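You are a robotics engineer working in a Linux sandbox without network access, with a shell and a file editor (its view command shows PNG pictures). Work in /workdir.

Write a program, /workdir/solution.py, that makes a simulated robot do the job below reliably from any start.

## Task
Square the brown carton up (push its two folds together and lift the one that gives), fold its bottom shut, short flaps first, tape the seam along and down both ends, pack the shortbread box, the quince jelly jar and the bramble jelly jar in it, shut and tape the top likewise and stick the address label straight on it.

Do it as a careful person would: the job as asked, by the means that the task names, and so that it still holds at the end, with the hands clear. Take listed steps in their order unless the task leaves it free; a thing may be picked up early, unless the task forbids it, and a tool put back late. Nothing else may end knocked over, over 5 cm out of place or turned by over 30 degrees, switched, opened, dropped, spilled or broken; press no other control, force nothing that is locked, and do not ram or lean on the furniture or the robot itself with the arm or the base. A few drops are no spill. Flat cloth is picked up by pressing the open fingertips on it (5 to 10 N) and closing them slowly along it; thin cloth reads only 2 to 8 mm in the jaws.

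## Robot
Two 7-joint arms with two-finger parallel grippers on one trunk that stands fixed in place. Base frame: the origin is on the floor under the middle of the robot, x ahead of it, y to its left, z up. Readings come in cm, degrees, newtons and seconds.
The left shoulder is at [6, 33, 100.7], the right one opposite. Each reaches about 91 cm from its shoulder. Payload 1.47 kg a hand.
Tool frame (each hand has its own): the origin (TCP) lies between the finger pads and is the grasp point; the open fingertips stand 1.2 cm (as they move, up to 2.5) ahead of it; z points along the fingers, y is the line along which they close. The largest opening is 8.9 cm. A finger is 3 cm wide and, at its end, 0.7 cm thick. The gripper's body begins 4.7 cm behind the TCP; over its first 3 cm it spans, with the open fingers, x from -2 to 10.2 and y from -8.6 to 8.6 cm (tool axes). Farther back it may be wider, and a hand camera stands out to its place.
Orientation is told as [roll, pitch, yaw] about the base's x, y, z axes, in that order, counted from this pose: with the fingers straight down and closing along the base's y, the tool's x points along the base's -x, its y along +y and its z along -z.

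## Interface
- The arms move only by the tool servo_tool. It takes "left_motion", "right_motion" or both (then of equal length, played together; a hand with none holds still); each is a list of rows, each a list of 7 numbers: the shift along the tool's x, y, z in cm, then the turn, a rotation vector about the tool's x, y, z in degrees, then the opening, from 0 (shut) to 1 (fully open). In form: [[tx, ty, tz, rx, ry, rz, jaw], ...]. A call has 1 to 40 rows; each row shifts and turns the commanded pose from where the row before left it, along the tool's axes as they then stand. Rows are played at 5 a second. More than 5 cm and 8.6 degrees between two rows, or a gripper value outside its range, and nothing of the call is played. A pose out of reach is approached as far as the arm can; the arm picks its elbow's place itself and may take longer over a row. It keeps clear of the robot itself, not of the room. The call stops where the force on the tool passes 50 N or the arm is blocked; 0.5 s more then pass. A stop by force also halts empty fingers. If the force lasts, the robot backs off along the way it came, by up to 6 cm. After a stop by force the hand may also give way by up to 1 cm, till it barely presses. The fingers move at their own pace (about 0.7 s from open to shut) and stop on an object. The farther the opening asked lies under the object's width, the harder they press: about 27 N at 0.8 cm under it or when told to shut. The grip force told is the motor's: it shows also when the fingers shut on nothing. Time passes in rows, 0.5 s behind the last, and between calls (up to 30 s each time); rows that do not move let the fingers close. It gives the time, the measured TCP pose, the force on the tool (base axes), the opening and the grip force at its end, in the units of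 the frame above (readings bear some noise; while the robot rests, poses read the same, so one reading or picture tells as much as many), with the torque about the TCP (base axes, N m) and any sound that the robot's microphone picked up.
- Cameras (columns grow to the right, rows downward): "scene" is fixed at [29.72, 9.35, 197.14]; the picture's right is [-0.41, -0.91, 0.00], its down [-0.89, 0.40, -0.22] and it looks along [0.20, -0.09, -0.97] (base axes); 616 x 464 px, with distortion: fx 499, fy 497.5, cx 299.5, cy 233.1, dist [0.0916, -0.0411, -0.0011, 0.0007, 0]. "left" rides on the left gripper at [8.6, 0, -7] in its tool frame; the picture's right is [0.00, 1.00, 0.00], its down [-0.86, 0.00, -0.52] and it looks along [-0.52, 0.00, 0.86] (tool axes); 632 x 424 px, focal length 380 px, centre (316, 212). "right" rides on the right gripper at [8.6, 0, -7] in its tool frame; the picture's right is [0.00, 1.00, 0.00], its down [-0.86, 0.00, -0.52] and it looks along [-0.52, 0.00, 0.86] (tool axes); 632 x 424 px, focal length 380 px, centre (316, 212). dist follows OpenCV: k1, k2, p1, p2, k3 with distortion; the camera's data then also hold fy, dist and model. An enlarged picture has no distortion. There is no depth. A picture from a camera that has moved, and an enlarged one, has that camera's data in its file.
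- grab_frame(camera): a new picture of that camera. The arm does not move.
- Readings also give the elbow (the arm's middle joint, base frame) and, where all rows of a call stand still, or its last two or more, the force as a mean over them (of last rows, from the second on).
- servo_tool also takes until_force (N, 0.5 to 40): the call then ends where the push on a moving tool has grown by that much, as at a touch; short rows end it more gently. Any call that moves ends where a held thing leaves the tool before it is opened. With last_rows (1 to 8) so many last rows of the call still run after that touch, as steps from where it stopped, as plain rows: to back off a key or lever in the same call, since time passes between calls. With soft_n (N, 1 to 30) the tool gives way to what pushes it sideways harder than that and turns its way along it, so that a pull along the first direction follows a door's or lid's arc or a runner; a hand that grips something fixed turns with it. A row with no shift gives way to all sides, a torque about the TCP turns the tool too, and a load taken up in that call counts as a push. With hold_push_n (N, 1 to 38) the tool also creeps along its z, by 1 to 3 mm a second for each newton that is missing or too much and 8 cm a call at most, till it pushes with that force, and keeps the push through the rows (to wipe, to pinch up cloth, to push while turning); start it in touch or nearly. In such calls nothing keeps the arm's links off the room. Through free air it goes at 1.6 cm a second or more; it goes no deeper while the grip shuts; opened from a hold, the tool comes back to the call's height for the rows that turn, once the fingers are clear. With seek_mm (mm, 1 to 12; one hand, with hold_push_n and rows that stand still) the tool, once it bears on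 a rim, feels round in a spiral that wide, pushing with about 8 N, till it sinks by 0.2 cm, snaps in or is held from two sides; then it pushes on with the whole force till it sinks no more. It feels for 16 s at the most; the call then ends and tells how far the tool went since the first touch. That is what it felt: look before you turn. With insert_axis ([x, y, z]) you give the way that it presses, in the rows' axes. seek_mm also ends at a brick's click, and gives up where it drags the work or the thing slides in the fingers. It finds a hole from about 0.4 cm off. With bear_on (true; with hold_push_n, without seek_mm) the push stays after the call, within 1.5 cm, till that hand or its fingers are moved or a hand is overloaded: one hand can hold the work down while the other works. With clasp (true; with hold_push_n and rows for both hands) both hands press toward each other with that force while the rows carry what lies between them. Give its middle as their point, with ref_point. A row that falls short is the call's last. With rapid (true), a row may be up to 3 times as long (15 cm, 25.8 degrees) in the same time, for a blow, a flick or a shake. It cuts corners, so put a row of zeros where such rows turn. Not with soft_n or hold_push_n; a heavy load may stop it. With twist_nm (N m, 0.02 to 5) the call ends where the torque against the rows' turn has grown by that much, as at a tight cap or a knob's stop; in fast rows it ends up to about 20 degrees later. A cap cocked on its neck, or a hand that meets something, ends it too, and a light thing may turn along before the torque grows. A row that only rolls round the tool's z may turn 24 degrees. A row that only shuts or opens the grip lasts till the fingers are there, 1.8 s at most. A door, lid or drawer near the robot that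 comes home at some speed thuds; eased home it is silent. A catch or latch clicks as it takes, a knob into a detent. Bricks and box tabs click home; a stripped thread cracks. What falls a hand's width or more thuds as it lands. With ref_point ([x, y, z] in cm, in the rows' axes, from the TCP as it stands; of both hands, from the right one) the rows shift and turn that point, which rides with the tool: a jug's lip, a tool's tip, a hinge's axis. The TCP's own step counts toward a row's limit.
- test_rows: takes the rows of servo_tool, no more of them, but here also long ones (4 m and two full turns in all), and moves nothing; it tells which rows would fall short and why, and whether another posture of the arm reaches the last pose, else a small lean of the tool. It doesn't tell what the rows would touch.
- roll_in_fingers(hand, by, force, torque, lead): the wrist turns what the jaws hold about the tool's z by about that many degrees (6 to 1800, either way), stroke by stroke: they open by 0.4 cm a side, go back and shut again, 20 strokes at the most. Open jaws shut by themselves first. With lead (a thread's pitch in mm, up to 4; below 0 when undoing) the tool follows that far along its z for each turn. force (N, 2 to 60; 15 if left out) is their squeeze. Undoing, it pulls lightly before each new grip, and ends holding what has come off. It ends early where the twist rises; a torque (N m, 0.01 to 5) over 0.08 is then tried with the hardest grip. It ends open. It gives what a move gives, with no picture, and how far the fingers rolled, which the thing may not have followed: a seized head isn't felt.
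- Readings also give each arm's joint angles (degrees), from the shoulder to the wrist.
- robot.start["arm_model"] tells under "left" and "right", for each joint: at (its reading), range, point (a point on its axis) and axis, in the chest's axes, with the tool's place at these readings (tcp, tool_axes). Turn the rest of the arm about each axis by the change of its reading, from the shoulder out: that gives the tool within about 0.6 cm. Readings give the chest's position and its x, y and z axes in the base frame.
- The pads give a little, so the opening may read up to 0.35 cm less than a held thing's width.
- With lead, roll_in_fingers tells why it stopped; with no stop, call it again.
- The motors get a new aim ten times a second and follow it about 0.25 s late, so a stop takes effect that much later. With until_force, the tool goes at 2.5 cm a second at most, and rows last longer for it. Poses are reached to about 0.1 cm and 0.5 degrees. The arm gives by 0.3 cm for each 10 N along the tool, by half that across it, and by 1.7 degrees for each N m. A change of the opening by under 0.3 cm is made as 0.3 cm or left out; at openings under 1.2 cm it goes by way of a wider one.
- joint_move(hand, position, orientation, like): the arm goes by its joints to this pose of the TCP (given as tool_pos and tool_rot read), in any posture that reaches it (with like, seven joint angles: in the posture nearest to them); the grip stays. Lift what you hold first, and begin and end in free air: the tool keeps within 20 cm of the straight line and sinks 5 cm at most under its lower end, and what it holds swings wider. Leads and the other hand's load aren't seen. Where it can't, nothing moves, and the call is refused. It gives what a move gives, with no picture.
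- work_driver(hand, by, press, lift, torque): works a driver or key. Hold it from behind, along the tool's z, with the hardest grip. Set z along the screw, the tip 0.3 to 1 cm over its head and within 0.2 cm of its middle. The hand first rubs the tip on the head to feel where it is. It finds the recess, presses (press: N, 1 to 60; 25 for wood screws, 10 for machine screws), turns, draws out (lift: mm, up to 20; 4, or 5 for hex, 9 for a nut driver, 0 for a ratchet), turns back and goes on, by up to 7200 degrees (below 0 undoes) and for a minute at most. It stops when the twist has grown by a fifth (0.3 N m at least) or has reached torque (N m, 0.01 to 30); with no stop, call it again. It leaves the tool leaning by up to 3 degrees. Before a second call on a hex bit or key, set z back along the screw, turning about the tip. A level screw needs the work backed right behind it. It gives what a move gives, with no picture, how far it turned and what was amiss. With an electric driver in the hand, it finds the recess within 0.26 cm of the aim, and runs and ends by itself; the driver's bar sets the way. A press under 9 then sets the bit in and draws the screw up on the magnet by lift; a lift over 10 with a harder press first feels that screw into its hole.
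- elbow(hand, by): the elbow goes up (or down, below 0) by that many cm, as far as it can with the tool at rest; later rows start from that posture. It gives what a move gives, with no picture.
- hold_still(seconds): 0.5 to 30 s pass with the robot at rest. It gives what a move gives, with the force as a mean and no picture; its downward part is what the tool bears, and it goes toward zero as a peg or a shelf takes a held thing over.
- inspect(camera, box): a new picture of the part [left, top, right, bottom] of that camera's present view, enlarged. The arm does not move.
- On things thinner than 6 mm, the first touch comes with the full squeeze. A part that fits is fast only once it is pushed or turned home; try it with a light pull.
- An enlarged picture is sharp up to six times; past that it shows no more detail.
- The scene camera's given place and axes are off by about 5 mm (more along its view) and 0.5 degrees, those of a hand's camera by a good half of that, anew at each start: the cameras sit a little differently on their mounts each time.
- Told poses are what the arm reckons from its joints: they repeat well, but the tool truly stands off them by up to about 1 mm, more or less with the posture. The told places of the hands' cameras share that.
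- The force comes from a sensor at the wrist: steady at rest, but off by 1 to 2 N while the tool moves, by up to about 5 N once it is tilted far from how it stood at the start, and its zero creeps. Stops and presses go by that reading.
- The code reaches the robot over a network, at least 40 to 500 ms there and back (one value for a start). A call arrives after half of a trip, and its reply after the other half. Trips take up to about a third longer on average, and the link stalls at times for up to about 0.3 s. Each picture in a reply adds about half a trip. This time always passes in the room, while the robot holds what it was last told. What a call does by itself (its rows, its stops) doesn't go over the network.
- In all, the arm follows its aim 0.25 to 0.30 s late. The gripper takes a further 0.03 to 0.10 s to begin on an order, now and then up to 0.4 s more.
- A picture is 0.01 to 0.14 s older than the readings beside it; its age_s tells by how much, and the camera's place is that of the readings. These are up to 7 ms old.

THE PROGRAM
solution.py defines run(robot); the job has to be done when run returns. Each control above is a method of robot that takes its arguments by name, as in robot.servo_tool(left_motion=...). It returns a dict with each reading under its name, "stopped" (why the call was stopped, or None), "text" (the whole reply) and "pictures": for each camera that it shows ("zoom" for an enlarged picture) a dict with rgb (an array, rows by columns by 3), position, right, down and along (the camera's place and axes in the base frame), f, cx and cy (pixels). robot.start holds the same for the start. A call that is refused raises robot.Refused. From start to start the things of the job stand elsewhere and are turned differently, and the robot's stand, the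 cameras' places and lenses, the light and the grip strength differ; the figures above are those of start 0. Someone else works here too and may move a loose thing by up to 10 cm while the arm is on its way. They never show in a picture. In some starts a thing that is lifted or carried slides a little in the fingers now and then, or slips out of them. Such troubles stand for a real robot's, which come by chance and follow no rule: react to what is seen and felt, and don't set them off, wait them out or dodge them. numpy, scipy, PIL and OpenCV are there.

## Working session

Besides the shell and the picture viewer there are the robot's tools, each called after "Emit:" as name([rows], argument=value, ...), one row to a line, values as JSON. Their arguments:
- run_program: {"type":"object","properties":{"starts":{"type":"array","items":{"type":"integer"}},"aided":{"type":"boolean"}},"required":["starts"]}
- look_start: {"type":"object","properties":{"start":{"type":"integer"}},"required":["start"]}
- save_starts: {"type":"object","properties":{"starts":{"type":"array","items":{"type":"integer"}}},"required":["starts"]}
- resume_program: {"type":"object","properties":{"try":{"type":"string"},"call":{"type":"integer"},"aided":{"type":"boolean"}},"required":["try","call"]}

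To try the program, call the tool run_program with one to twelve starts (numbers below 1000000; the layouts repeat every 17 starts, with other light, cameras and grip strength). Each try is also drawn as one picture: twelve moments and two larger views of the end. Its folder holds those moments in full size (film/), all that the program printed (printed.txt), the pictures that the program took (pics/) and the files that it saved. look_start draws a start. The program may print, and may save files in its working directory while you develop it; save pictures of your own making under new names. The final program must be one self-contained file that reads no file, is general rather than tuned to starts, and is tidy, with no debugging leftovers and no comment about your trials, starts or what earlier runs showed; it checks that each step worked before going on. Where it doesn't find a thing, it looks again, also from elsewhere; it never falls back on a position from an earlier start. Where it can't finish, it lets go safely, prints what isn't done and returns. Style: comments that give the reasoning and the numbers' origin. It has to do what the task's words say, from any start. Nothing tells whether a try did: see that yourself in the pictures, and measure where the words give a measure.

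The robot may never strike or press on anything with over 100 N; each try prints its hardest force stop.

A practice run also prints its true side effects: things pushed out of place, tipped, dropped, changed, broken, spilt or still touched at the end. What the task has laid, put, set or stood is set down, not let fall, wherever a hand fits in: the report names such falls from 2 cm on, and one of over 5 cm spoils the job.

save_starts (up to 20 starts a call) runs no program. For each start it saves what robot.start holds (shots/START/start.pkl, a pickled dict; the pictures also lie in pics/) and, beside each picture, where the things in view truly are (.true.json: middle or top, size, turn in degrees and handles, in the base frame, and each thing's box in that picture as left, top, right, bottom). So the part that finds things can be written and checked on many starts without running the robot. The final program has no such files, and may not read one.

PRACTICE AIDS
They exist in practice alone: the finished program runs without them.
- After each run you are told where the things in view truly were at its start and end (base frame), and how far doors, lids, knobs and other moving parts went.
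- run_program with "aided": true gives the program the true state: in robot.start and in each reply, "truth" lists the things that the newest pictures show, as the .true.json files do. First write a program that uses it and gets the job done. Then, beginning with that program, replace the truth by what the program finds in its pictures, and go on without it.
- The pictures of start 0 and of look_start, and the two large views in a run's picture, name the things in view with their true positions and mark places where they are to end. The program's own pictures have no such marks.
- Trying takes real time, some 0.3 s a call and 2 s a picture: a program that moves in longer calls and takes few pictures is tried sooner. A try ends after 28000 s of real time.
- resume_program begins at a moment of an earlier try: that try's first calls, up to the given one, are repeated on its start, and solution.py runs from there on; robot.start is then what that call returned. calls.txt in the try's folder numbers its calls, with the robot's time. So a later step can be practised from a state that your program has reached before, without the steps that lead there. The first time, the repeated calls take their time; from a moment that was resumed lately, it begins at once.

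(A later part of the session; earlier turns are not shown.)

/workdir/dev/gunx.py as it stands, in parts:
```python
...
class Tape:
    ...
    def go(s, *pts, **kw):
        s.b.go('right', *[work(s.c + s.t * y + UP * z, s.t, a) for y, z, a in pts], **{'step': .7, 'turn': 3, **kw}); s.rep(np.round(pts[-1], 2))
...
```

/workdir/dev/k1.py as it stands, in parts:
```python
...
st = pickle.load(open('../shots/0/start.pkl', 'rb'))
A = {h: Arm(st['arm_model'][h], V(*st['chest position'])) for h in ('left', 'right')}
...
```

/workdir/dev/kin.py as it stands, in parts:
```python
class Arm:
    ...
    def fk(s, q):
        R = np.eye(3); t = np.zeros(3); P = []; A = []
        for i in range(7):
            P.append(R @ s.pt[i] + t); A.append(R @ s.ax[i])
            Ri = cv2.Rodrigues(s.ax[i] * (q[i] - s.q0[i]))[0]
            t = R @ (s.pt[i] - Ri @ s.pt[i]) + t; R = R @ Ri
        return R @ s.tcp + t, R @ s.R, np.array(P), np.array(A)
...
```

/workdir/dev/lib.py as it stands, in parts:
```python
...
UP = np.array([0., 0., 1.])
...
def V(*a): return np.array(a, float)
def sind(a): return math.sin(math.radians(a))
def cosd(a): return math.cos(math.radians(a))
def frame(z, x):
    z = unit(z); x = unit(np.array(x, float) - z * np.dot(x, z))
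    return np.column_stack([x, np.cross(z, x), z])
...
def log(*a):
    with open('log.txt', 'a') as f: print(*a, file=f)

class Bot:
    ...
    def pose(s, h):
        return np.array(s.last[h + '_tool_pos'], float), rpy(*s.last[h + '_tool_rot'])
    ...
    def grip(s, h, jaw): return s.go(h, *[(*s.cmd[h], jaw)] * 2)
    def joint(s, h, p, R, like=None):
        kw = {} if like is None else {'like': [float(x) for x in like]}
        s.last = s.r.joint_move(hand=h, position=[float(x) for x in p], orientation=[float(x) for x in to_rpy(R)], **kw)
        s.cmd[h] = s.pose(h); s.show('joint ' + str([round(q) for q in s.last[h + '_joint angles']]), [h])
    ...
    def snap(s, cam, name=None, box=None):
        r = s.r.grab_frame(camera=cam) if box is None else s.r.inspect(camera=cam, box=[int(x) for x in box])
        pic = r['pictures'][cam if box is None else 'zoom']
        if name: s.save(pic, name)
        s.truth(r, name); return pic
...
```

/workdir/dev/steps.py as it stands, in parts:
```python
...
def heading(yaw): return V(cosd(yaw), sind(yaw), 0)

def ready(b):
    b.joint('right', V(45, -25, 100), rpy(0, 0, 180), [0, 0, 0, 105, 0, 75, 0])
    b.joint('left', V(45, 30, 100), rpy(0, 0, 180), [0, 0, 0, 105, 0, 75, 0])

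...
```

```bash
cd /workdir; dev/pr | cut -c1-130
```

```text
   T  btf=51 ftf=52 ltf=86 lw=90 rtf=86
   T ca0 btf=51 ftf=52 ltf=86 lw=90 rtf=86
   T ca1 btf=51 ftf=51 ltf=86 lw=90 rbf=90 rtf=86
   T ca2 btf=51 ftf=51 ltf=86 lw=90 rbf=90 rtf=86
   T  btf=51 ftf=51 ltf=86 lw=90 rbf=90 rtf=86
[62.15  1.65 83.75] -56.309932474020194
   T hold btf=82 ftf=80 ltf=89 lw=90 rtf=89
[521] joint [-2, 26, 11, 85, -5, 69, -175] R 65.5,-26.1,95.1 F 0,0,0 w8.9 r -0,0,5 j -2,26,11,85,-5,69,-175
[-17   4  45] roller [-17.11   3.94] F [0.6 0.2] T -0.2 w 2.18
[543]  R 80.8,-26.1,93.0 F -0,0,-4 w2.2 r -90,38,123 j -30,72,34,76,-69,-46,66 the right wrist leant on something, up to 49 N stop
[-14.5  -4.5  55. ] roller [-15.36  -0.99] F [0.4 0.2] T -0.24 w 2.18
[545]  R 80.9,-26.9,93.9 F -0,1,-4 w2.2 r -93,39,120 j -30,73,34,76,-67,-48,64 the right wrist leant on something, up to 58 N stop
[-12.9  -4.5  55. ] roller [-16.32  -0.37] F [0.7 0.3] T -0.22 w 2.18
[546]  R 81.0,-27.0,94.1 F 0,1,-4 w2.2 r -94,40,119 j -30,72,34,77,-65,-48,62 the right wrist leant on something, up to 58 N stopp
[-12.5  -4.5  55. ] roller [-16.5   -0.27] F [0.4 0.3] T -0.22 w 2.18
[548]  R 80.9,-27.0,94.2 F 0,1,-4 w2.2 r -94,40,119 j -30,72,34,78,-64,-49,61 the right wrist leant on something, up to 49 N stopp
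[-12.1  -4.5  55. ] roller [-16.53  -0.24] F [0.4 0.2] T -0.22 w 2.18
[550]  R 80.7,-26.7,94.2 F -0,0,-4 w2.2 r -95,40,119 j -30,72,35,79,-63,-49,59 the right wrist leant on something, up to 58 N stop
[-11.7  -4.5  55. ] roller [-16.17  -0.24] F [0.5 0.2] T -0.21 w 2.18
[552]  R 80.4,-26.1,94.0 F 0,0,-4 w2.2 r -95,40,119 j -30,72,35,80,-62,-50,58 the right wrist leant on something, up to 34 N stopp
[-11.3  -4.5  55. ] roller [-15.51  -0.35] F [0.4 0.3] T -0.22 w 2.18
[554]  R 80.2,-25.8,94.0 F -0,1,-4 w2.2 r -94,40,119 j -30,71,35,82,-60,-50,57 the right forearm leant on something, up to 59 N st
[-10.9  -4.5  55. ] roller [-15.09  -0.47] F [0.7 0.4] T -0.22 w 2.18
[556]  R 80.0,-25.5,94.0 F 0,0,-4 w2.2 r -95,40,119 j -30,71,35,82,-60,-50,56 the right forearm leant on something, up to 58 N sto
[-10.5  -4.5  55. ] roller [-14.79  -0.4 ] F [0.1 0.4] T -0.22 w 2.18
[558]  R 79.9,-25.3,94.1 F 0,0,-4 w2.2 r -95,40,118 j -30,70,35,83,-59,-51,55 the right forearm leant on something, up to 59 N sto
[-10.1  -4.5  55. ] roller [-14.58  -0.33] F [0.2 0.2] T -0.21 w 2.18
[561]  R 79.7,-25.0,94.2 F -0,0,-4 w2.2 r -95,40,118 j -30,70,35,84,-58,-51,54 the right forearm leant on something, up to 59 N st
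[-9.7 -4.5 55. ] roller [-14.24  -0.35] F [0.3 0.5] T -0.22 w 2.18
[562]  R 79.5,-24.8,94.3 F 0,0,-4 w2.2 r -95,40,118 j -30,70,35,85,-57,-51,53 the right forearm leant on something, up to 55 N sto
[-9.3 -4.5 55. ] roller [-13.98  -0.24] F [0.2 0.3] T -0.22 w 2.18
[565]  R 79.3,-24.5,94.2 F 0,0,-4 w2.2 r -95,40,118 j -30,69,35,86,-57,-52,53 the right forearm leant on something, up to 58 N sto
[-8.9 -4.5 55. ] roller [-13.67  -0.35] F [0.4 0.6] T -0.21 w 2.18
[567]  R 79.1,-24.3,94.2 F -0,0,-4 w2.2 r -95,41,118 j -29,69,35,86,-56,-52,52 the right forearm leant on something, up to 58 N st
[-8.5 -4.5 55. ] roller [-13.47  -0.47] F [0.5 0.4] T -0.22 w 2.18
[568]  R 79.1,-24.2,94.2 F 0,1,-4 w2.2 r -95,40,118 j -29,69,35,87,-55,-52,51 the right forearm leant on something, up to 43 N sto
[-8.1 -4.5 55. ] roller [-13.35  -0.5 ] F [0.5 0.6] T -0.21 w 2.18
[570]  R 78.9,-24.2,94.4 F 0,0,-4 w2.2 r -95,41,118 j -29,68,35,88,-54,-52,50 the right forearm leant on something, up to 58 N sto
[-7.7 -4.5 55. ] roller [-13.3   -0.39] F [0.2 0.4] T -0.21 w 2.18
[572]  R 78.7,-23.9,94.4 F 0,0,-4 w2.2 r -95,41,118 j -29,68,35,89,-53,-53,49 the right forearm leant on something, up to 59 N sto
[-7.3 -4.5 55. ] roller [-12.92  -0.33] F [0.3 0.4] T -0.22 w 2.18
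[575]  R 77.8,-22.5,93.8 F -1,1,-4 w2.2 r -93,39,120 j -29,66,35,92,-52,-52,49 the right forearm leant on something, up to 64 N he
[-7.3 -2.5 55. ] roller [-10.91  -0.4 ] F [0.9 0.4] T -0.22 w 2.18 heard: rip
[-6.9 -2.5 55. ] roller [-7.78 -3.13] F [-5.2  0.3] T -0.78 w 2.18 heard: rip
wall off by 4.217827685552523
[-6.9 -0.8 55. ] roller [-7.72 -1.57] F [-4.7 -0.4] T -0.8 w 2.18 heard: rip
[-7.28  0.1  55.  ] roller [-7.48 -0.06] F [-1.5  1.3] T -0.2 w 2.18
[-6.88  0.65 48.  ] roller [-6.96  0.46] F [0.2 0.3] T -0.2 w 2.18
[-6.28  0.9  40.  ] roller [-6.57  0.54] F [-0.5 -1.1] T -0.51 w 2.18
[-5.78  1.    0.  ] roller [-6.41  0.59] F [-3.6 -1.8] T -0.71 w 2.18
[-5.78  0.6   0.  ] roller [-6.42  0.49] F [-3.6  1.3] T -0.65 w 2.18
[-5.78  0.2   0.  ] roller [-6.39  0.48] F [-4.   6.4] T -0.57 w 2.18
[-5.78  0.05  0.  ] roller [-6.39  0.47] F [-4.2  7.6] T -0.55 w 2.18
[-5.78 -0.03  0.  ] roller [-6.4   0.47] F [-4.4  8.8] T -0.53 w 2.18
[-4.   -0.03 -9.  ] roller [-5.18  0.38] F [-5.3  6.2] T -1.15 w 2.46
[-4.   -0.19 -9.  ] roller [-5.18  0.37] F [-5.4  8. ] T -1.13 w 2.46
[-4.   -0.25 -9.  ] roller [-5.18  0.37] F [-5.5  8. ] T -1.14 w 2.46
[-4.   -0.32 -9.  ] roller [-5.17  0.38] F [-5.2  9. ] T -1.15 w 2.46
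[ 2.   -0.32 -9.  ] roller [0.8  0.08] F [-5.9  6.2] T -1.23 w 2.81
[ 2.   -0.47 -9.  ] roller [0.79 0.07] F [-5.5  7.9] T -1.26 w 2.81
[ 2.   -0.54 -9.  ] roller [0.79 0.07] F [-5.3  7.8] T -1.24 w 2.81
[ 2.   -0.62 -9.  ] roller [0.8  0.05] F [-5.   9.4] T -1.26 w 2.81
[611]  L 51.9,45.0,112.0 F 1,0,-1 w4.4 r 0,20,-180 j -9,-16,-7,114,4,62,-17
   T  btf=52 ftf=61 ltf=87 lw=90
[ 2.   -0.62 -9.  ] roller [0.77 0.03] F [-4.9  9. ] T -1.26 w 2.81
[ 9.   -0.62 -9.  ] roller [ 8.06 -0.09] F [-4.3  9.1] T -1.11 w 2.81
[  9.    -0.52 -70.  ] roller [ 9.01 -0.68] F [ 0.6 -0.5] T 0.38 w 2.18 heard: snap, thud, thud
[626]  L 62.4,0.8,88.0 F 0,-1,-1 w6.2 r -10,17,121 j 21,27,10,102,-8,31,-22
[628]  L 62.4,0.8,85.2 F 0,-1,-1 w6.2 r -10,17,121 j 22,30,9,103,-9,28,-21
[628]  L 62.4,0.8,84.6 F 0,-0,-1 w6.2 r -10,17,121 j 22,31,9,103,-10,27,-21
[629]  L 62.4,0.8,84.0 F 0,-1,-1 w6.2 r -10,17,121 j 22,31,8,103,-10,26,-21
[630]  L 62.4,0.8,83.4 F 0,-1,-1 w6.2 r -10,17,121 j 22,32,8,104,-10,25,-21
[631]  L 62.4,0.9,82.8 F 0,-1,-1 w6.2 r -10,17,121 j 22,32,8,104,-10,24,-21
[632]  L 62.4,0.8,82.2 F 0,-1,-1 w6.2 r -10,17,121 j 22,33,8,104,-10,24,-21
[633]  L 62.4,0.8,81.5 F 0,-1,-1 w6.2 r -10,17,121 j 22,34,8,104,-10,23,-20
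[634]  L 62.4,0.8,81.0 F 0,-1,-1 w6.2 r -10,17,121 j 22,34,8,104,-11,22,-20
[635]  L 62.4,0.8,80.4 F 0,-1,-1 w6.2 r -10,17,121 j 23,35,8,104,-11,22,-20
[636]  L 62.4,0.8,79.8 F 0,-1,-1 w6.2 r -10,17,121 j 23,36,7,104,-11,21,-20
[637]  L 62.4,0.7,79.4 F 0,-1,-1 w6.2 r -10,18,121 j 23,36,7,104,-11,20,-20 the left forearm leant on something, up to 6 N
[638]  L 62.5,0.6,78.9 F 0,-0,-1 w6.2 r -10,18,121 j 23,37,7,104,-11,20,-20 the left forearm leant on something, up to 8 N
[638]  L 62.4,0.6,78.3 F 0,-1,-1 w6.2 r -10,18,121 j 23,38,7,104,-12,19,-20 the left forearm leant on something, up to 10 N
   T h2
[  9.    -0.92 -70.  ] roller [ 9.31 -1.43] F [ 3.7 -4.9] T 0.89 w 2.5
[  9.    -1.32 -70.  ] roller [ 9.03 -1.52] F [ 1.4 -1.5] T 0.55 w 2.5
[  9.    -1.72 -70.  ] roller [ 9.   -1.97] F [ 0.2 -0.8] T 0.52 w 2.38
[  9.    -2.12 -70.  ] roller [ 9.01 -2.38] F [ 0.6 -0.1] T 0.45 w 2.26
[  9.    -2.52 -70.  ] roller [ 8.96 -2.72] F [0.9 0.3] T 0.38 w 2.22
[  9.    -2.92 -70.  ] roller [ 8.98 -3.07] F [0.5 0.7] T 0.38 w 2.22
[  9.    -3.32 -70.  ] roller [ 8.98 -3.5 ] F [0.9 0.1] T 0.39 w 2.22
[  9.    -3.72 -70.  ] roller [ 8.97 -3.92] F [0.6 0.4] T 0.39 w 2.18
[  9.    -4.12 -70.  ] roller [ 9.01 -4.29] F [0.5 0.4] T 0.38 w 2.18
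[  9.    -4.52 -70.  ] roller [ 8.98 -4.68] F [0.4 0.1] T 0.4 w 2.18
[  9.    -4.92 -70.  ] roller [ 8.98 -5.13] F [0.6 0.3] T 0.39 w 2.18
[  9.    -5.32 -70.  ] roller [ 8.98 -5.54] F [0.3 0.5] T 0.39 w 2.18
[  9.    -5.72 -70.  ] roller [ 9.   -5.95] F [0.6 0.5] T 0.38 w 2.18
[  9.    -6.12 -70.  ] roller [ 9.   -6.35] F [0.5 0.5] T 0.39 w 2.18
[ 14.42  -6.12 -70.  ] roller [14.38 -6.33] F [0.4 0.1] T 0.39 w 2.18
[ 16.82  -1.6  -75.  ] roller [16.76 -1.82] F [0.4 0.1] T 0.39 w 2.18
[ 16.82  -1.6  -75.  ] roller [16.77 -1.81] F [-0.   0.3] T 0.39 w 2.18
[ 16.42  -1.6  -75.  ] roller [16.41 -1.82] F [0.7 0.3] T 0.39 w 2.18
[ 16.02  -1.6  -75.  ] roller [15.97 -1.76] F [0.7 0.2] T 0.39 w 2.18
[ 15.62  -1.6  -75.  ] roller [15.53 -1.78] F [0.5 0.4] T 0.38 w 2.18
[ 15.22  -1.6  -75.  ] roller [15.14 -1.77] F [0.7 0.4] T 0.38 w 2.18
[ 14.82  -1.6  -75.  ] roller [14.73 -1.79] F [0.6 0.3] T 0.38 w 2.18
[ 14.42  -1.6  -75.  ] roller [14.36 -1.79] F [0.5 0.5] T 0.39 w 2.18
[ 14.02  -1.6  -75.  ] roller [13.98 -1.78] F [0.8 0.4] T 0.4 w 2.18
[ 13.62  -1.6  -75.  ] roller [13.56 -1.84] F [0.9 0.2] T 0.4 w 2.18
[ 13.22  -1.6  -75.  ] roller [13.17 -1.77] F [0.9 0.3] T 0.39 w 2.18
[ 12.82  -1.6  -75.  ] roller [12.78 -1.78] F [0.5 0.4] T 0.4 w 2.18
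[ 12.42  -1.6  -75.  ] roller [12.33 -1.79] F [0.6 0.1] T 0.38 w 2.18
[ 12.02  -1.6  -75.  ] roller [11.92 -1.85] F [0.6 0.1] T 0.39 w 2.18
[ 11.62  -1.6  -75.  ] roller [11.56 -1.87] F [0.7 0.2] T 0.38 w 2.18
[ 11.22  -1.6  -75.  ] roller [11.15 -1.86] F [0.9 0.3] T 0.39 w 2.18
[ 11.22  -3.4  -75.  ] roller [11.1  -3.65] F [1.1 0.4] T 0.4 w 2.18
[ 10.82  -3.4  -75.  ] roller [10.73 -3.68] F [0.9 0.2] T 0.4 w 2.18
[ 10.42  -3.4  -75.  ] roller [10.35 -3.67] F [0.7 0.3] T 0.38 w 2.18
[ 10.02  -3.4  -75.  ] roller [ 9.87 -3.63] F [0.8 0.2] T 0.39 w 2.18
[  9.62  -3.4  -75.  ] roller [ 9.52 -3.69] F [0.9 0.2] T 0.39 w 2.18
[  9.22  -3.4  -75.  ] roller [ 9.09 -3.67] F [0.6 0.4] T 0.39 w 2.18
[  8.82  -3.4  -75.  ] roller [ 8.7  -3.67] F [0.6 0. ] T 0.39 w 2.18
[  8.42  -3.4  -75.  ] roller [ 8.33 -3.69] F [0.6 0.2] T 0.39 w 2.18
[  8.02  -3.4  -75.  ] roller [ 7.92 -3.67] F [0.7 0.2] T 0.38 w 2.18
[  7.62  -3.4  -75.  ] roller [ 7.48 -3.66] F [0.9 0. ] T 0.39 w 2.18
[  7.22  -3.4  -75.  ] roller [ 7.11 -3.66] F [0.7 0.3] T 0.37 w 2.18
[  6.82  -3.4  -75.  ] roller [ 6.69 -3.68] F [1.2 0. ] T 0.39 w 2.18
[  6.42  -3.4  -75.  ] roller [ 6.31 -3.67] F [0.6 0.3] T 0.39 w 2.18
[  6.02  -3.4  -75.  ] roller [ 5.92 -3.67] F [ 0.9 -0.2] T 0.39 w 2.18
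[  5.62  -3.4  -75.  ] roller [ 5.56 -3.84] F [ 2.2 -0.1] T 0.46 w 2.18
[  5.62  -5.2  -75.  ] roller [ 5.43 -5.47] F [0.7 0.5] T 0.39 w 2.18
[  5.22  -5.2  -75.  ] roller [ 5.17 -5.66] F [ 2.3 -0.4] T 0.45 w 2.18
[  4.85  -5.2  -75.  ] roller [ 4.94 -5.61] F [ 4.4 -0.5] T 0.48 w 2.18
[  4.66  -5.2  -75.  ] roller [ 4.88 -5.62] F [ 5.  -0.7] T 0.5 w 2.18
[  4.52  -5.2  -75.  ] roller [ 4.8  -5.63] F [ 6.1 -0.9] T 0.53 w 2.18
   T h3
[693]  L 62.4,0.6,78.1 F 3,-5,0 w6.2 r -10,16,121 j 24,38,6,103,-12,20,-19 R 48.9,21.3,86.6 F -3,5,-5 w2.2 r 90,15,-56 j 57,64,8,9
[696]  R 49.4,20.1,90.9 F -10,17,-4 w2.2 r 90,30,-56 j 51,56,12,104,25,-76,-78 right hand out of reach, approached as far as the a
[  4.82  -4.8  -55.  ] roller [ 6.26 -5.84] F [19.5  0.1] T 0.93 w 2.18
[696]  R 49.4,20.1,90.9 F -10,16,-4 w2.2 r 90,30,-56 j 51,56,12,104,25,-76,-78 right hand out of reach, approached as far as the a
[  4.82  -4.8  -45.  ] roller [ 6.23 -5.83] F [19.3  0. ] T 0.92 w 2.18
[697]  R 49.4,20.1,90.9 F -10,16,-4 w2.2 r 90,30,-56 j 51,56,12,104,25,-76,-78 right hand out of reach, approached as far as the a
[  4.82  -4.8  -40.  ] roller [ 6.23 -5.83] F [19.3  0.1] T 0.93 w 2.18
[698]  R 49.4,20.1,90.9 F -10,17,-4 w2.2 r 90,30,-56 j 51,56,12,104,25,-76,-78 right hand out of reach, approached as far as the a
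[  4.82  -4.8  -35.  ] roller [ 6.23 -5.83] F [19.6  0.3] T 0.92 w 2.18
[ 13.52   0.   -70.  ] roller [11.99 -0.28] F [ 0.3 -5. ] T 1.06 w 2.54
   T a1
```

```bash
cd /workdir
cat dev/kin.py dev/k1.py dev/k4.py; grep -n joint_move runs/052_start17/calls.txt | tail -2; ls runs/052_start17/film
```

```text
class Arm:
    """forward and inverse kinematics from robot.start['arm_model']"""
    def __init__(s, m, chest):
        s.q0 = np.radians(m['at']); s.lim = np.radians(m['range'])
        s.pt = np.array(m['point']) + chest; s.ax = np.array(m['axis']); s.ax /= np.linalg.norm(s.ax, axis=1)[:, None]
        s.tcp = np.array(m['tcp']) + chest; s.R = Rot.from_matrix(np.array(m['tool_axes']).T).as_matrix()
    def fk(s, q):
        R = np.eye(3); t = np.zeros(3); P = []; A = []
        for i in range(7):
            P.append(R @ s.pt[i] + t); A.append(R @ s.ax[i])
            Ri = cv2.Rodrigues(s.ax[i] * (q[i] - s.q0[i]))[0]
            t = R @ (s.pt[i] - Ri @ s.pt[i]) + t; R = R @ Ri
        return R @ s.tcp + t, R @ s.R, np.array(P), np.array(A)
    def ik(s, p, R, q, n=60, rest=None):
        q = np.array(q, float)
        for it in range(n):
            pp, RR, P, A = s.fk(q)
            e = np.r_[(p - pp) / 30, cv2.Rodrigues(R @ RR.T)[0].ravel()]
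            if np.linalg.norm(e) < 1e-3: return q, True
            J = np.vstack([np.cross(A, pp - P).T / 30, A.T])
            dq = J.T @ np.linalg.solve(J @ J.T + 1e-3 * np.eye(6), e)
            m = np.abs(dq).max()
            q = np.clip(q + dq * min(1, 0.3 / m), s.lim[:, 0] + .05, s.lim[:, 1] - .05)
        return q, False
import pickle, warnings
warnings.simplefilter('ignore')
exec(open('lib.py').read()); exec(open('kin.py').read())
st = pickle.load(open('../shots/0/start.pkl', 'rb'))
A = {h: Arm(st['arm_model'][h], V(*st['chest position'])) for h in ('left', 'right')}
np.set_printoptions(precision=1, suppress=True, linewidth=160)
def follow(h, q, poses, name=''):
    q = np.radians(q); p0, R0_ = A[h].fk(q)[:2]
    for p, R in poses:
        rv = Rot.from_matrix(R0_.T @ R).as_rotvec(); n = max(1, int(np.linalg.norm(rv) / .15), int(np.linalg.norm(p - p0) / 4)); ok = True
        for i in range(1, n + 1):
            q, k = A[h].ik(p0 + (p - p0) * i / n, R0_ @ cv2.Rodrigues(rv * i / n)[0], q); ok &= k
        print(name, 'ok ' if ok else 'BAD', p, np.degrees(q), 'elbow', A[h].fk(q)[2][3], 'wrist', A[h].fk(q)[2][5]); p0, R0_ = p, R
    return np.degrees(q)
exec(open('k1.py').read()); exec(open('steps.py').read()); exec(open('gunx.py').read())
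def chk(h, poses, q=(0,0,0,105,0,75,0)):
    q = np.radians(q); p0, R0_ = A[h].fk(q)[:2]; out = []
    for p, R in poses:
        rv = Rot.from_matrix(R0_.T @ R).as_rotvec(); n = max(1, int(np.linalg.norm(rv) / .15), int(np.linalg.norm(p - p0) / 4)); ok = True
        for i in range(1, n + 1):
            q, k = A[h].ik(p0 + (p - p0) * i / n, R0_ @ cv2.Rodrigues(rv * i / n)[0], q); ok &= k
        d = np.degrees(q); out.append(f"{'' if ok else 'X'}{d[3]:.0f}/{d[4]:.0f}/{d[5]:.0f}/{d[6]:.0f}"); p0, R0_ = p, R
    return ' '.join(out)
def hands(m, yaw, pitch, gap, toe, jaw=.4):
    e = heading(yaw); far = np.cross(UP, e); out = []
    for o, to in zip((-e, e), toe):
        d = -UP * cosd(pitch) + far * sind(pitch); R = frame(d * cosd(to) - o * sind(to), o)
        out.append((tcp(m + o * (10.85 + gap) + R[:, 0] * 1.5, R, jaw), R))
    return out
if __name__ == '__main__':
  for top in (89.55, 83.8):
   for y0, x, y, phi in ((16, 62, 11, 130), (16, 62, 11, 140), (3, 62, 1, 124), (3, 62, 1, 135), (-19, 61, -19, 105), (-19, 62, -19, 125)):
    c = V(x, y, top); t = heading(phi); print(top, c[:2], phi)
    P = [(V(58,-32,108), rpy(0,45,180)), (V(62,-28,110), rpy(0,90,180)), work(c - t * 14 - UP * 4.5, t, 35), work(c - t * 11 +UP*1.2, t, 30), work(c + t * 11 +UP*1.2, t, -30), work(c + t * 12 -UP*7, t, -52)]
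    print('   gun', chk('right', P))
    for pitch, toe in ((50, 30), (50, 45)):
        H = [hands(V(61, y0, top - 4), -90, pitch, 2, (toe, toe)), hands(V(x, y, top - 4), phi - 180, pitch, 2, (toe, toe))]
        print('   clasp', pitch, toe, 'L', chk('left', [h[0] for h in H]), 'R', chk('right', [h[1] for h in H]))
225:225 438.0 s joint_move
277:277 520.6 s joint_move
00_496s.png
01_496s.png
02_502s.png
03_506s.png
04_509s.png
05_516s.png
06_545s.png
07_605s.png
08_611s.png
09_639s.png
10_693s.png
11_706s.png
```

View /workdir/runs/052_start17/film.png

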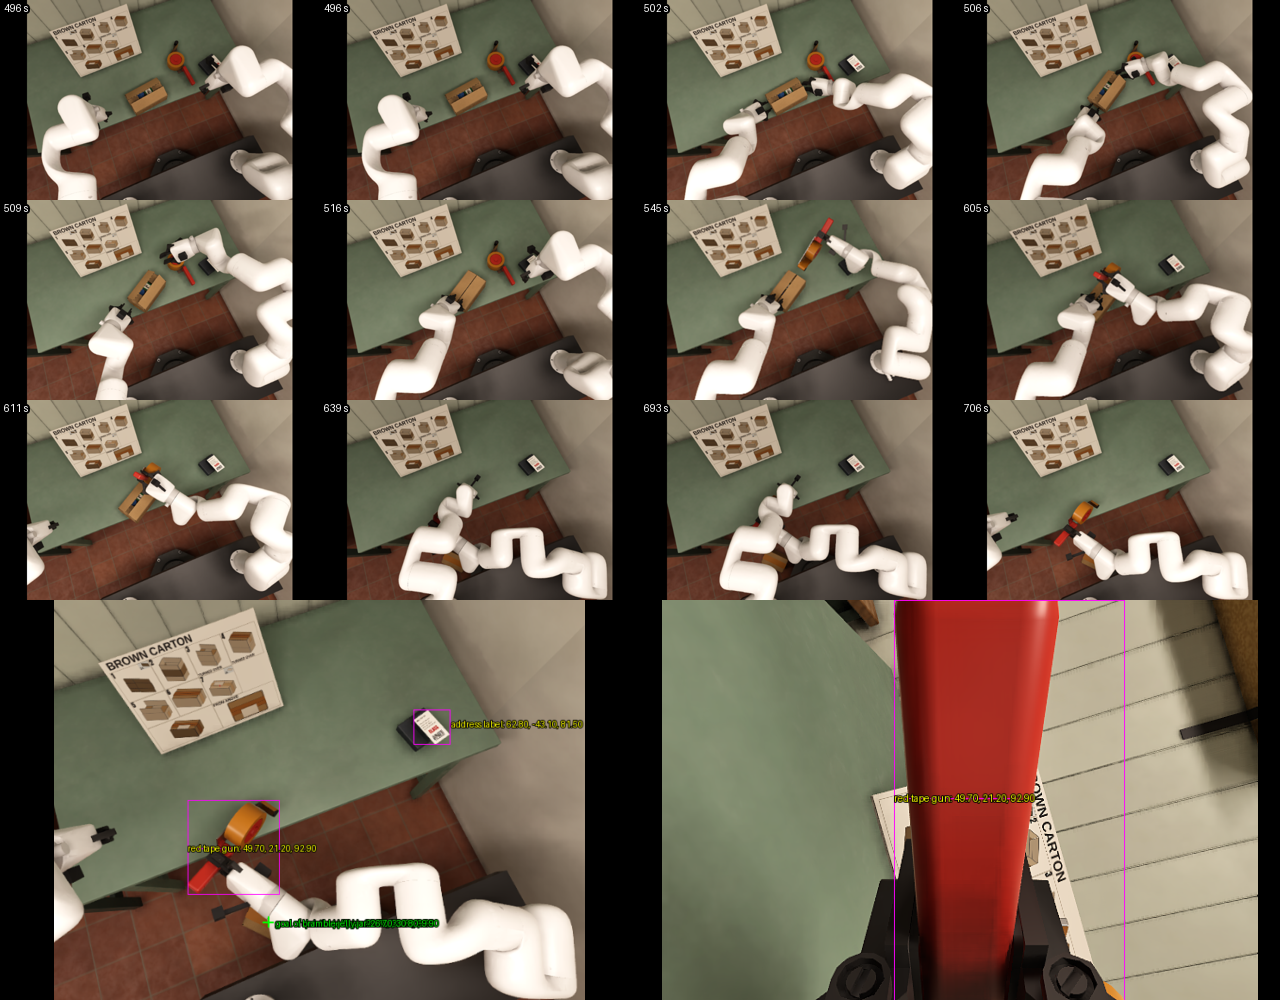

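```bash
cd /workdir/dev; cat > k5.py <<'E'
exec(open('k1.py').read())
m=st['arm_model']['right']
for k in m: print(k, np.round(m[k],2).tolist())
for q in ([0]*7,[-30,72,34,76,-69,-46,66],[-29,68,35,88,-54,-52,50],[-29,66,35,92,-52,-52,49]):
    p,R,P,Ax=A['right'].fk(np.radians(q)); print(q,p); print(np.c_[P,Ax*10])
E
python3 k5.py
```

```text
at [25.93, -3.63, 5.21, 107.39, 0.35, 76.19, -148.95]
range [[-175.0, 175.0], [-116.0, 118.0], [-175.0, 175.0], [-3.0, 181.0], [-175.0, 175.0], [-95.0, 178.0], [-175.0, 175.0]]
point [[6.0, -33.0, 0.0], [6.0, -33.0, 0.0], [4.33, -33.81, 29.24], [8.81, -31.1, 29.57], [38.87, -12.95, 28.95], [38.87, -12.95, 28.95], [45.39, -9.03, 19.26]]
axis [[0.0, 0.0, 1.0], [-0.44, 0.9, 0.0], [-0.06, -0.03, 1.0], [-0.52, 0.86, -0.01], [0.83, 0.5, -0.24], [-0.52, 0.86, 0.0], [0.0, 0.0, -1.0]]Traceback (most recent call last):
  File "/workdir/dev/k5.py", line 3, in <module>
    for k in m: print(k, np.round(m[k],2).tolist())
                         ~~~~~~~~^^^^^^^^
    return _wrapfunc(a, 'round', decimals=decimals, out=out)
    return _wrapit(obj, method, *args, **kwds)
    result = getattr(arr, method)(*args, **kwds)
numpy._core._exceptions._UFuncOutputCastingError: Cannot cast ufunc 'multiply' output from dtype('float64') to dtype('bool') with casting rule 'same_kind'
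```

```bash
cd /workdir/dev; sed -i 's/^for k in m: .*/print({k:m[k] for k in m if k not in ("at","range","point","axis")})/' k5.py; python3 k5.py
```

```text
{'slides': [False, False, False, False, False, False, False], 'tcp': [45.39, -9.02, 4.28], 'tool_axes': [[-1.0, 0.0, -0.0006], [0.0, 1.0, 0.0005], [0.0006, 0.0005, -1.0]]}
[0, 0, 0, 0, 0, 0, 0] [ -4.1 -33.  188.9]
[[  6.  -33.  100.7   0.    0.   10. ]
 [  6.  -33.  100.7  -0.   10.    0. ]
 [  6.  -33.  130.   -0.    0.   10. ]
 [ 11.3 -33.  130.   -0.   10.   -0. ]
 [  3.5 -33.  164.2  -0.    0.   10. ]
 [  3.5 -33.  164.2   0.   10.   -0. ]
 [ -4.1 -33.  173.9  -0.    0.   10. ]]
[-30, 72, 34, 76, -69, -46, 66] [ 80.8 -25.9  93.2]
[[  6.  -33.  100.7   0.    0.   10. ]
 [  6.  -33.  100.7   5.    8.7   0. ]
 [ 30.2 -46.9 109.7   8.2  -4.8   3.1]
 [ 32.8 -45.  105.6   2.6   8.    5.3]
 [ 61.5 -41.4  85.8   6.9   2.3  -6.9]
 [ 61.5 -41.4  85.8  -5.4   8.   -2.7]
 [ 68.4 -34.3  93.1   8.3   5.6   0. ]]
[-29, 68, 35, 88, -54, -52, 50] [ 79.1 -23.8  94.4]
[[  6.  -33.  100.7   0.    0.   10. ]
 [  6.  -33.  100.7   4.8   8.7   0. ]
 [ 29.8 -46.2 111.7   8.1  -4.5   3.7]
 [ 32.6 -44.3 107.7   2.1   8.2   5.3]
 [ 58.5 -36.3  85.2   5.7   3.4  -7.5]
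 [ 58.5 -36.3  85.2  -5.2   8.6  -0.1]
 [ 66.3 -31.5  93.5   8.5   5.2   0.7]]
[-29, 66, 35, 92, -52, -52, 49] [ 78.1 -22.7  94.1]
[[  6.  -33.  100.7   0.    0.   10. ]
 [  6.  -33.  100.7   4.8   8.7   0. ]
 [ 29.4 -46.  112.6   8.   -4.4   4.1]
 [ 32.4 -44.2 108.7   1.9   8.3   5.2]
 [ 57.3 -35.3  85.5   5.4   3.6  -7.6]
 [ 57.3 -35.3  85.5  -5.3   8.5   0.2]
 [ 65.4 -30.6  93.5   8.5   5.3   0.4]]
```

```bash
cd /workdir; cat > dev/e34.py <<'E'
def G(b):
    r = b.r.grab_frame(camera='scene'); g = [t for t in r['truth'] if 'gun' in t['name']]
    if not g:
        r = b.r.grab_frame(camera='right'); g = [t for t in r['truth'] if 'gun' in t['name']]
    return g[0]
def run(robot):
    b = Bot(robot); b.verbose = False; ready(b)
    for u0, beta, w0 in ((2.8, 0, .2), (4.0, 18, .2), (4.3, 0, .2), (2.8, 18, .2)):
        g = G(b); u = heading(g['yaw']); p = V(*g['handles'][0]) + u * u0 + UP * w0; R = frame(-UP * cosd(beta) + u * sind(beta), -u)
        b.holding = True
        b.joint('right', p + UP * 18, R, [10, 20, 0, 80, 0, 80, -165])
        b.go('right', (p + UP * 6, R, .6), (p, R, .6)); b.grip('right', 0)
        out = [b.last['right_grasp_force']]
        for k in range(2):
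            b.go('right', (p + UP * 4, R), (p + UP * 15, R), step=2) if k == 0 else b.go('right', (p + UP * 24, R), (p + UP * 15, R))
            b.r.hold_still(seconds=2)
            g = G(b); q, Q = b.pose('right'); d = V(*g['centre']) - V(*g['handles'][0])
            out += [g['tilt'], np.round(Q.T @ (V(*g['handles'][0]) - q), 1), b.last['right_grip_width'], np.round(Q.T @ V(*b.last['right_torque']), 2)]
        log('GUN', u0, beta, *out)
        b.snap('right', f'g{u0}_{beta}')
        b.go('right', (p + UP * 6, R), (p + UP * 1.5, R), step=2); b.go('right', (p - UP * .5, R), step=.4, until_force=5)
        b.holding = False
        b.grip('right', .6); b.go('right', (p + UP * 18, R)); ready(b)
E
cd dev; ./mk steps.py gunx.py e34.py
```

```text
(no output)
```

Emit:
run_program(starts=[34,51,68,85], aided=true)

```text
start 34: the program ran to its end; ended at 133 s after 70 calls; force stops 0; side effects: none; picture: runs/053_start34/film.png
truly, at the start (base frame, cm): shortbread box middle [64.6, 41.2, 76.2], turned -163.0 degrees; brown carton inside top [65.5, 11.0, 80.3], turned -93.0 degrees; quince jelly jar middle [55.6, 31.9, 77.0], turned -65.0 degrees; bramble jelly jar middle [71.6, 27.9, 77.0], turned -4.0 degrees; address label middle [62.9, -43.2, 81.5], turned -75.0 degrees; brown carton right bottom flap middle [61.4, -5.4, 74.4], turned to -0.0 degrees (shut 90.0, open 0.0); brown carton back bottom flap middle [61.3, -0.9, 75.0], turned to 0.0 degrees (shut 90.0, open 0.0); brown carton back wall middle [68.9, -1.2, 75.0], turned to 178.0 degrees (shut 90.0, open 0.0); brown carton front bottom flap middle [61.8, 11.1, 74.2], turned to 0.0 degrees (shut 90.0, open 0.0); red tape gun middle [71.9, -23.8, 76.9], turned 5.0 degrees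; brown carton left bottom flap middle [62.4, 15.6, 74.8], turned to 0.0 degrees (shut 90.0, open 0.0); brown carton back top flap middle [76.5, -1.5, 75.0], turned to 0.0 degrees (shut 90.0, open 0.0); label stand middle [65.5, -42.5, 77.7], turned -75.0 degrees; brown carton left wall middle [69.6, 15.3, 74.8], turned to 2.0 degrees (shut 90.0, open 0.0)
truly, at the end (base frame, cm): shortbread box middle [64.6, 41.2, 76.2], turned -163.0 degrees; brown carton inside top [65.5, 11.0, 80.3], turned -93.0 degrees; quince jelly jar middle [55.6, 31.9, 77.0], turned -65.0 degrees; bramble jelly jar middle [71.6, 27.9, 77.0], turned -4.0 degrees; address label middle [62.9, -43.2, 81.5], turned -75.0 degrees; brown carton left bottom flap middle [62.4, 15.6, 74.8], turned to 0.0 degrees (shut 90.0, open 0.0); label stand middle [65.5, -42.5, 77.7], turned -75.0 degrees; brown carton front bottom flap middle [61.8, 11.1, 74.2], turned to 0.0 degrees (shut 90.0, open 0.0); brown carton right bottom flap middle [61.4, -5.4, 74.4], turned to -0.0 degrees (shut 90.0, open 0.0); red tape gun middle [72.4, -23.9, 76.9], turned 4.0 degrees; brown carton left wall middle [69.6, 15.3, 74.8], turned to 2.0 degrees (shut 90.0, open 0.0); brown carton back bottom flap middle [61.3, -0.9, 75.0], turned to 0.0 degrees (shut 90.0, open 0.0); brown carton back wall middle [68.9, -1.2, 75.0], turned to 178.0 degrees (shut 90.0, open 0.0); brown carton left top flap middle [76.9, 15.0, 74.8], turned to 0.0 degrees (shut 90.0, open 0.0)
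truly, parts that move: brown carton right bottom flap turns from 90 (shut) to 0 (open) degrees: -0 at the start, -0 to -0 on the way, -0 at the end; brown carton back bottom flap turns from 90 (shut) to 0 (open) degrees: 0 at the start, 0 to 0 on the way, 0 at the end; brown carton back wall turns from 90 (shut) to 0 (open) degrees: 178 at the start, 178 to 178 on the way, 178 at the end; brown carton front bottom flap turns from 90 (shut) to 0 (open) degrees: 0 at the start, 0 to 0 on the way, 0 at the end; brown carton left bottom flap turns from 90 (shut) to 0 (open) degrees: 0 at the start, 0 to 0 on the way, 0 at the end; brown carton back top flap turns from 90 (shut) to 0 (open) degrees: 0 at the start, 0 to 0 on the way, 0 at the end; brown carton left wall turns from 90 (shut) to 0 (open) degrees: 2 at the start, 2 to 2 on the way, 2 at the end; brown carton left top flap turns from 90 (shut) to 0 (open) degrees: 0 at the start, 0 to 0 on the way, 0 at the end

start 51: the program ran to its end; ended at 152 s after 70 calls; force stops 0; side effects: none; picture: runs/053_start51/film.png
truly, at the start (base frame, cm): shortbread box middle [64.6, 41.2, 76.2], turned -163.0 degrees; brown carton inside top [65.5, 11.0, 80.3], turned -93.0 degrees; quince jelly jar middle [55.6, 31.9, 77.0], turned -65.0 degrees; bramble jelly jar middle [71.6, 27.9, 77.0], turned -4.0 degrees; address label middle [62.9, -43.2, 81.5], turned -75.0 degrees; brown carton left bottom flap middle [62.4, 15.6, 74.8], turned to 0.0 degrees (shut 90.0, open 0.0); brown carton front bottom flap middle [61.8, 11.1, 74.2], turned to 0.0 degrees (shut 90.0, open 0.0); brown carton right bottom flap middle [61.4, -5.4, 74.4], turned to -0.0 degrees (shut 90.0, open 0.0); brown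 carton back bottom flap middle [61.3, -0.9, 75.0], turned to 0.0 degrees (shut 90.0, open 0.0); brown carton left wall middle [69.6, 15.3, 74.8], turned to 2.0 degrees (shut 90.0, open 0.0)
truly, at the end (base frame, cm): shortbread box middle [64.6, 41.2, 76.2], turned -163.0 degrees; brown carton inside top [65.5, 11.0, 80.3], turned -93.0 degrees; quince jelly jar middle [55.6, 31.9, 77.0], turned -65.0 degrees; bramble jelly jar middle [71.6, 27.9, 77.0], turned -4.0 degrees; address label middle [62.9, -43.2, 81.5], turned -75.0 degrees; brown carton left bottom flap middle [62.4, 15.6, 74.8], turned to 0.0 degrees (shut 90.0, open 0.0); label stand middle [65.5, -42.5, 77.7], turned -75.0 degrees; brown carton front bottom flap middle [61.8, 11.1, 74.2], turned to 0.0 degrees (shut 90.0, open 0.0); red tape gun middle [72.3, -23.7, 76.9], turned 5.0 degrees; brown carton left wall middle [69.6, 15.3, 74.8], turned to 2.0 degrees (shut 90.0, open 0.0); brown carton back bottom flap middle [61.3, -0.9, 75.0], turned to 0.0 degrees (shut 90.0, open 0.0); brown carton back wall middle [68.9, -1.2, 75.0], turned to 178.0 degrees (shut 90.0, open 0.0); brown carton left top flap middle [76.9, 15.0, 74.8], turned to 0.0 degrees (shut 90.0, open 0.0)
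truly, parts that move: brown carton left bottom flap turns from 90 (shut) to 0 (open) degrees: 0 at the start, 0 to 0 on the way, 0 at the end; brown carton front bottom flap turns from 90 (shut) to 0 (open) degrees: 0 at the start, 0 to 0 on the way, 0 at the end; brown carton right bottom flap turns from 90 (shut) to 0 (open) degrees: -0 at the start, -0 to -0 on the way, -0 at the end; brown carton back bottom flap turns from 90 (shut) to 0 (open) degrees: 0 at the start, 0 to 0 on the way, 0 at the end; brown carton left wall turns from 90 (shut) to 0 (open) degrees: 2 at the start, 2 to 2 on the way, 2 at the end; brown carton back wall turns from 90 (shut) to 0 (open) degrees: 178 at the start, 178 to 178 on the way, 178 at the end; brown carton left top flap turns from 90 (shut) to 0 (open) degrees: 0 at the start, 0 to 0 on the way, 0 at the end; brown carton back top flap turns from 90 (shut) to 0 (open) degrees: 0 at the start, 0 to 0 on the way, 0 at the end

start 68: the program ran to its end; ended at 126 s after 70 calls; force stops 0; side effects: none; picture: runs/053_start68/film.png
truly, at the start (base frame, cm): brown carton middle [69.4, 10.8, 74.2], turned -93.0 degrees; shortbread box middle [64.6, 41.2, 76.2], turned -163.0 degrees; brown carton inside top [65.5, 11.0, 80.3], turned -93.0 degrees; quince jelly jar middle [55.6, 31.9, 77.0], turned -65.0 degrees; bramble jelly jar middle [71.6, 27.9, 77.0], turned -4.0 degrees; address label middle [62.9, -43.2, 81.5], turned -75.0 degrees; brown carton right bottom flap middle [61.4, -5.4, 74.4], turned to -0.0 degrees (shut 90.0, open 0.0); brown carton back bottom flap middle [61.3, -0.9, 75.0], turned to 0.0 degrees (shut 90.0, open 0.0); brown carton back wall middle [68.9, -1.2,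 75.0], turned to 178.0 degrees (shut 90.0, open 0.0); red tape gun middle [71.9, -23.8, 76.9], turned 5.0 degrees; brown carton front bottom flap middle [61.8, 11.1, 74.2], turned to 0.0 degrees (shut 90.0, open 0.0); brown carton left bottom flap middle [62.4, 15.6, 74.8], turned to 0.0 degrees (shut 90.0, open 0.0); brown carton back top flap middle [76.5, -1.5, 75.0], turned to 0.0 degrees (shut 90.0, open 0.0)
truly, at the end (base frame, cm): brown carton middle [69.4, 10.8, 74.2], turned -93.0 degrees; shortbread box middle [64.6, 41.2, 76.2], turned -163.0 degrees; brown carton inside top [65.5, 11.0, 80.3], turned -93.0 degrees; quince jelly jar middle [55.6, 31.9, 77.0], turned -65.0 degrees; bramble jelly jar middle [71.6, 27.9, 77.0], turned -4.0 degrees; address label middle [62.9, -43.2, 81.5], turned -75.0 degrees; brown carton left bottom flap middle [62.4, 15.6, 74.8], turned to 0.0 degrees (shut 90.0, open 0.0); label stand middle [65.5, -42.5, 77.7], turned -75.0 degrees; brown carton front bottom flap middle [61.8, 11.1, 74.2], turned to 0.0 degrees (shut 90.0, open 0.0); brown carton right bottom flap middle [61.4, -5.4, 74.4], turned to -0.0 degrees (shut 90.0, open 0.0); red tape gun middle [72.2, -23.8, 76.9], turned 5.0 degrees; brown carton left wall middle [69.6, 15.3, 74.8], turned to 2.0 degrees (shut 90.0, open 0.0); brown carton back bottom flap middle [61.3, -0.9, 75.0], turned to 0.0 degrees (shut 90.0, open 0.0); brown carton back wall middle [68.9, -1.2, 75.0], turned to 178.0 degrees (shut 90.0, open 0.0); brown carton left top flap middle [76.9, 15.0, 74.8], turned to 0.0 degrees (shut 90.0, open 0.0)
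truly, parts that move: brown carton right bottom flap turns from 90 (shut) to 0 (open) degrees: -0 at the start, -0 to -0 on the way, -0 at the end; brown carton back bottom flap turns from 90 (shut) to 0 (open) degrees: 0 at the start, 0 to 0 on the way, 0 at the end; brown carton back wall turns from 90 (shut) to 0 (open) degrees: 178 at the start, 178 to 178 on the way, 178 at the end; brown carton front bottom flap turns from 90 (shut) to 0 (open) degrees: 0 at the start, 0 to 0 on the way, 0 at the end; brown carton left bottom flap turns from 90 (shut) to 0 (open) degrees: 0 at the start, 0 to 0 on the way, 0 at the end; brown carton back top flap turns from 90 (shut) to 0 (open) degrees: 0 at the start, 0 to 0 on the way, 0 at the end; brown carton left wall turns from 90 (shut) to 0 (open) degrees: 2 at the start, 2 to 2 on the way, 2 at the end; brown carton left top flap turns from 90 (shut) to 0 (open) degrees: 0 at the start, 0 to 0 on the way, 0 at the end

start 85: the program ran to its end; ended at 134 s after 70 calls; force stops 0; side effects: none; picture: runs/053_start85/film.png
truly, at the start (base frame, cm): brown carton middle [69.4, 10.8, 74.2], turned -93.0 degrees; shortbread box middle [64.6, 41.2, 76.2], turned -163.0 degrees; brown carton inside top [65.5, 11.0, 80.3], turned -93.0 degrees; quince jelly jar middle [55.6, 31.9, 77.0], turned -65.0 degrees; bramble jelly jar middle [71.6, 27.9, 77.0], turned -4.0 degrees; address label middle [62.9, -43.2, 81.5], turned -75.0 degrees; brown carton back bottom flap middle [61.3, -0.9, 75.0], turned to 0.0 degrees (shut 90.0, open 0.0); brown carton right bottom flap middle [61.4, -5.4, 74.4], turned to -0.0 degrees (shut 90.0, open 0.0); brown carton left bottom flap middle [62.4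, 15.6, 74.8], turned to 0.0 degrees (shut 90.0, open 0.0); brown carton front bottom flap middle [61.8, 11.1, 74.2], turned to 0.0 degrees (shut 90.0, open 0.0)
truly, at the end (base frame, cm): brown carton middle [69.4, 10.8, 74.2], turned -93.0 degrees; shortbread box middle [64.6, 41.2, 76.2], turned -163.0 degrees; brown carton inside top [65.5, 11.0, 80.3], turned -93.0 degrees; quince jelly jar middle [55.6, 31.9, 77.0], turned -65.0 degrees; bramble jelly jar middle [71.6, 27.9, 77.0], turned -4.0 degrees; address label middle [62.9, -43.2, 81.5], turned -75.0 degrees; brown carton left bottom flap middle [62.4, 15.6, 74.8], turned to 0.0 degrees (shut 90.0, open 0.0); label stand middle [65.5, -42.5, 77.7], turned -75.0 degrees; brown carton front bottom flap middle [61.8, 11.1, 74.2], turned to 0.0 degrees (shut 90.0, open 0.0); red tape gun middle [72.2, -23.8, 76.9], turned 5.0 degrees; brown carton left wall middle [69.6, 15.3, 74.8], turned to 2.0 degrees (shut 90.0, open 0.0); brown carton back bottom flap middle [61.3, -0.9, 75.0], turned to 0.0 degrees (shut 90.0, open 0.0); brown carton back wall middle [68.9, -1.2, 75.0], turned to 178.0 degrees (shut 90.0, open 0.0); brown carton left top flap middle [76.9, 15.0, 74.8], turned to 0.0 degrees (shut 90.0, open 0.0)
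truly, parts that move: brown carton back bottom flap turns from 90 (shut) to 0 (open) degrees: 0 at the start, 0 to 0 on the way, 0 at the end; brown carton right bottom flap turns from 90 (shut) to 0 (open) degrees: -0 at the start, -0 to -0 on the way, -0 at the end; brown carton left bottom flap turns from 90 (shut) to 0 (open) degrees: 0 at the start, 0 to 0 on the way, 0 at the end; brown carton front bottom flap turns from 90 (shut) to 0 (open) degrees: 0 at the start, 0 to 0 on the way, 0 at the end; brown carton back wall turns from 90 (shut) to 0 (open) degrees: 178 at the start, 178 to 178 on the way, 178 at the end; brown carton left wall turns from 90 (shut) to 0 (open) degrees: 2 at the start, 2 to 2 on the way, 2 at the end; brown carton left top flap turns from 90 (shut) to 0 (open) degrees: 0 at the start, 0 to 0 on the way, 0 at the end; brown carton back top flap turns from 90 (shut) to 0 (open) degrees: 0 at the start, 0 to 0 on the way, 0 at the end
```

```bash
cd /workdir; for d in $(ls -d runs/* | tail -4); do echo $d; grep -E "GUN|left the|thud" $d/log.txt | cut -c1-170; done
```

```text
runs/053_start34
GUN 2.8 0 20.9 1 [2.7 0.  0.2] 2.2 [0.07 0.35 0.01] 1 [2.8 0.  0.3] 2.2 [ 0.14  0.37 -0.  ]
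GUN 4.0 18 21.2 19 [ 2.6  0.  -2.3] 2.2 [ 0.09  0.3  -0.03] 19 [ 2.6  0.  -2.4] 2.2 [ 0.06  0.38 -0.03]
GUN 4.3 0 21.0 32 [ 2.4  0.  -2.3] 2.2 [0.11 0.29 0.  ] 32 [ 2.3  0.  -2.4] 2.2 [ 0.15  0.31 -0.  ]
GUN 2.8 18 21.0 18 [ 1.5 -0.  -1.6] 2.2 [ 0.04  0.35 -0.03] 18 [ 1.6 -0.  -1.6] 2.2 [ 0.13  0.39 -0.02]
runs/053_start51
GUN 2.8 0 28.4 0 [ 2.8 -0.   0.1] 2.2 [ 0.08  0.38 -0.01] 0 [2.8 0.1 0.1] 2.2 [ 0.1   0.36 -0.02]
GUN 4.0 18 28.0 17 [ 2.6 -0.  -2.4] 2.2 [ 0.18  0.29 -0.04] 17 [ 2.6 -0.1 -2.5] 2.2 [ 0.21  0.22 -0.05]
GUN 4.3 0 28.1 33 [ 2.4  0.  -2.4] 2.2 [ 0.1   0.23 -0.01] 33 [ 2.4  0.  -2.3] 2.2 [ 0.08  0.26 -0.01]
GUN 2.8 18 27.8 18 [ 1.7  0.  -1.6] 2.2 [ 0.18  0.29 -0.02] 18 [ 1.6  0.  -1.7] 2.2 [ 0.15  0.25 -0.04]
runs/053_start68
GUN 2.8 0 28.2 1 [ 2.8 -0.   0.2] 2.2 [0.12 0.33 0.  ] 1 [ 2.8 -0.   0.4] 2.2 [0.07 0.29 0.  ]
GUN 4.0 18 27.5 18 [ 2.6  0.  -2.4] 2.2 [ 0.12  0.31 -0.02] 18 [ 2.6 -0.1 -2.4] 2.2 [ 0.03  0.27 -0.02]
GUN 4.3 0 27.9 32 [ 2.5 -0.1 -2.4] 2.2 [0.15 0.27 0.01] 32 [ 2.5 -0.1 -2.4] 2.2 [0.12 0.29 0.  ]
GUN 2.8 18 28.5 18 [ 1.7 -0.1 -1.7] 2.2 [ 0.14  0.38 -0.04] 18 [ 1.7 -0.  -1.8] 2.2 [ 0.13  0.36 -0.01]
runs/053_start85
GUN 2.8 0 28.1 0 [2.7 0.  0.3] 2.21 [ 0.06  0.36 -0.01] 0 [2.8 0.  0.2] 2.21 [ 0.04  0.35 -0.01]
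GUN 4.0 18 27.8 18 [ 2.6 -0.  -2.2] 2.21 [ 0.14  0.33 -0.02] 22 [ 2.5  0.  -2.1] 2.21 [ 0.04  0.34 -0.02]
GUN 4.3 0 28.2 33 [ 2.3 -0.  -2.4] 2.21 [0.1  0.29 0.  ] 33 [ 2.4  0.  -2.3] 2.21 [0.06 0.3  0.  ]
GUN 2.8 18 27.8 19 [ 1.7  0.1 -1.6] 2.21 [ 0.06  0.33 -0.03] 18 [ 1.7 -0.  -1.6] 2.21 [ 0.08  0.39 -0.03]
```

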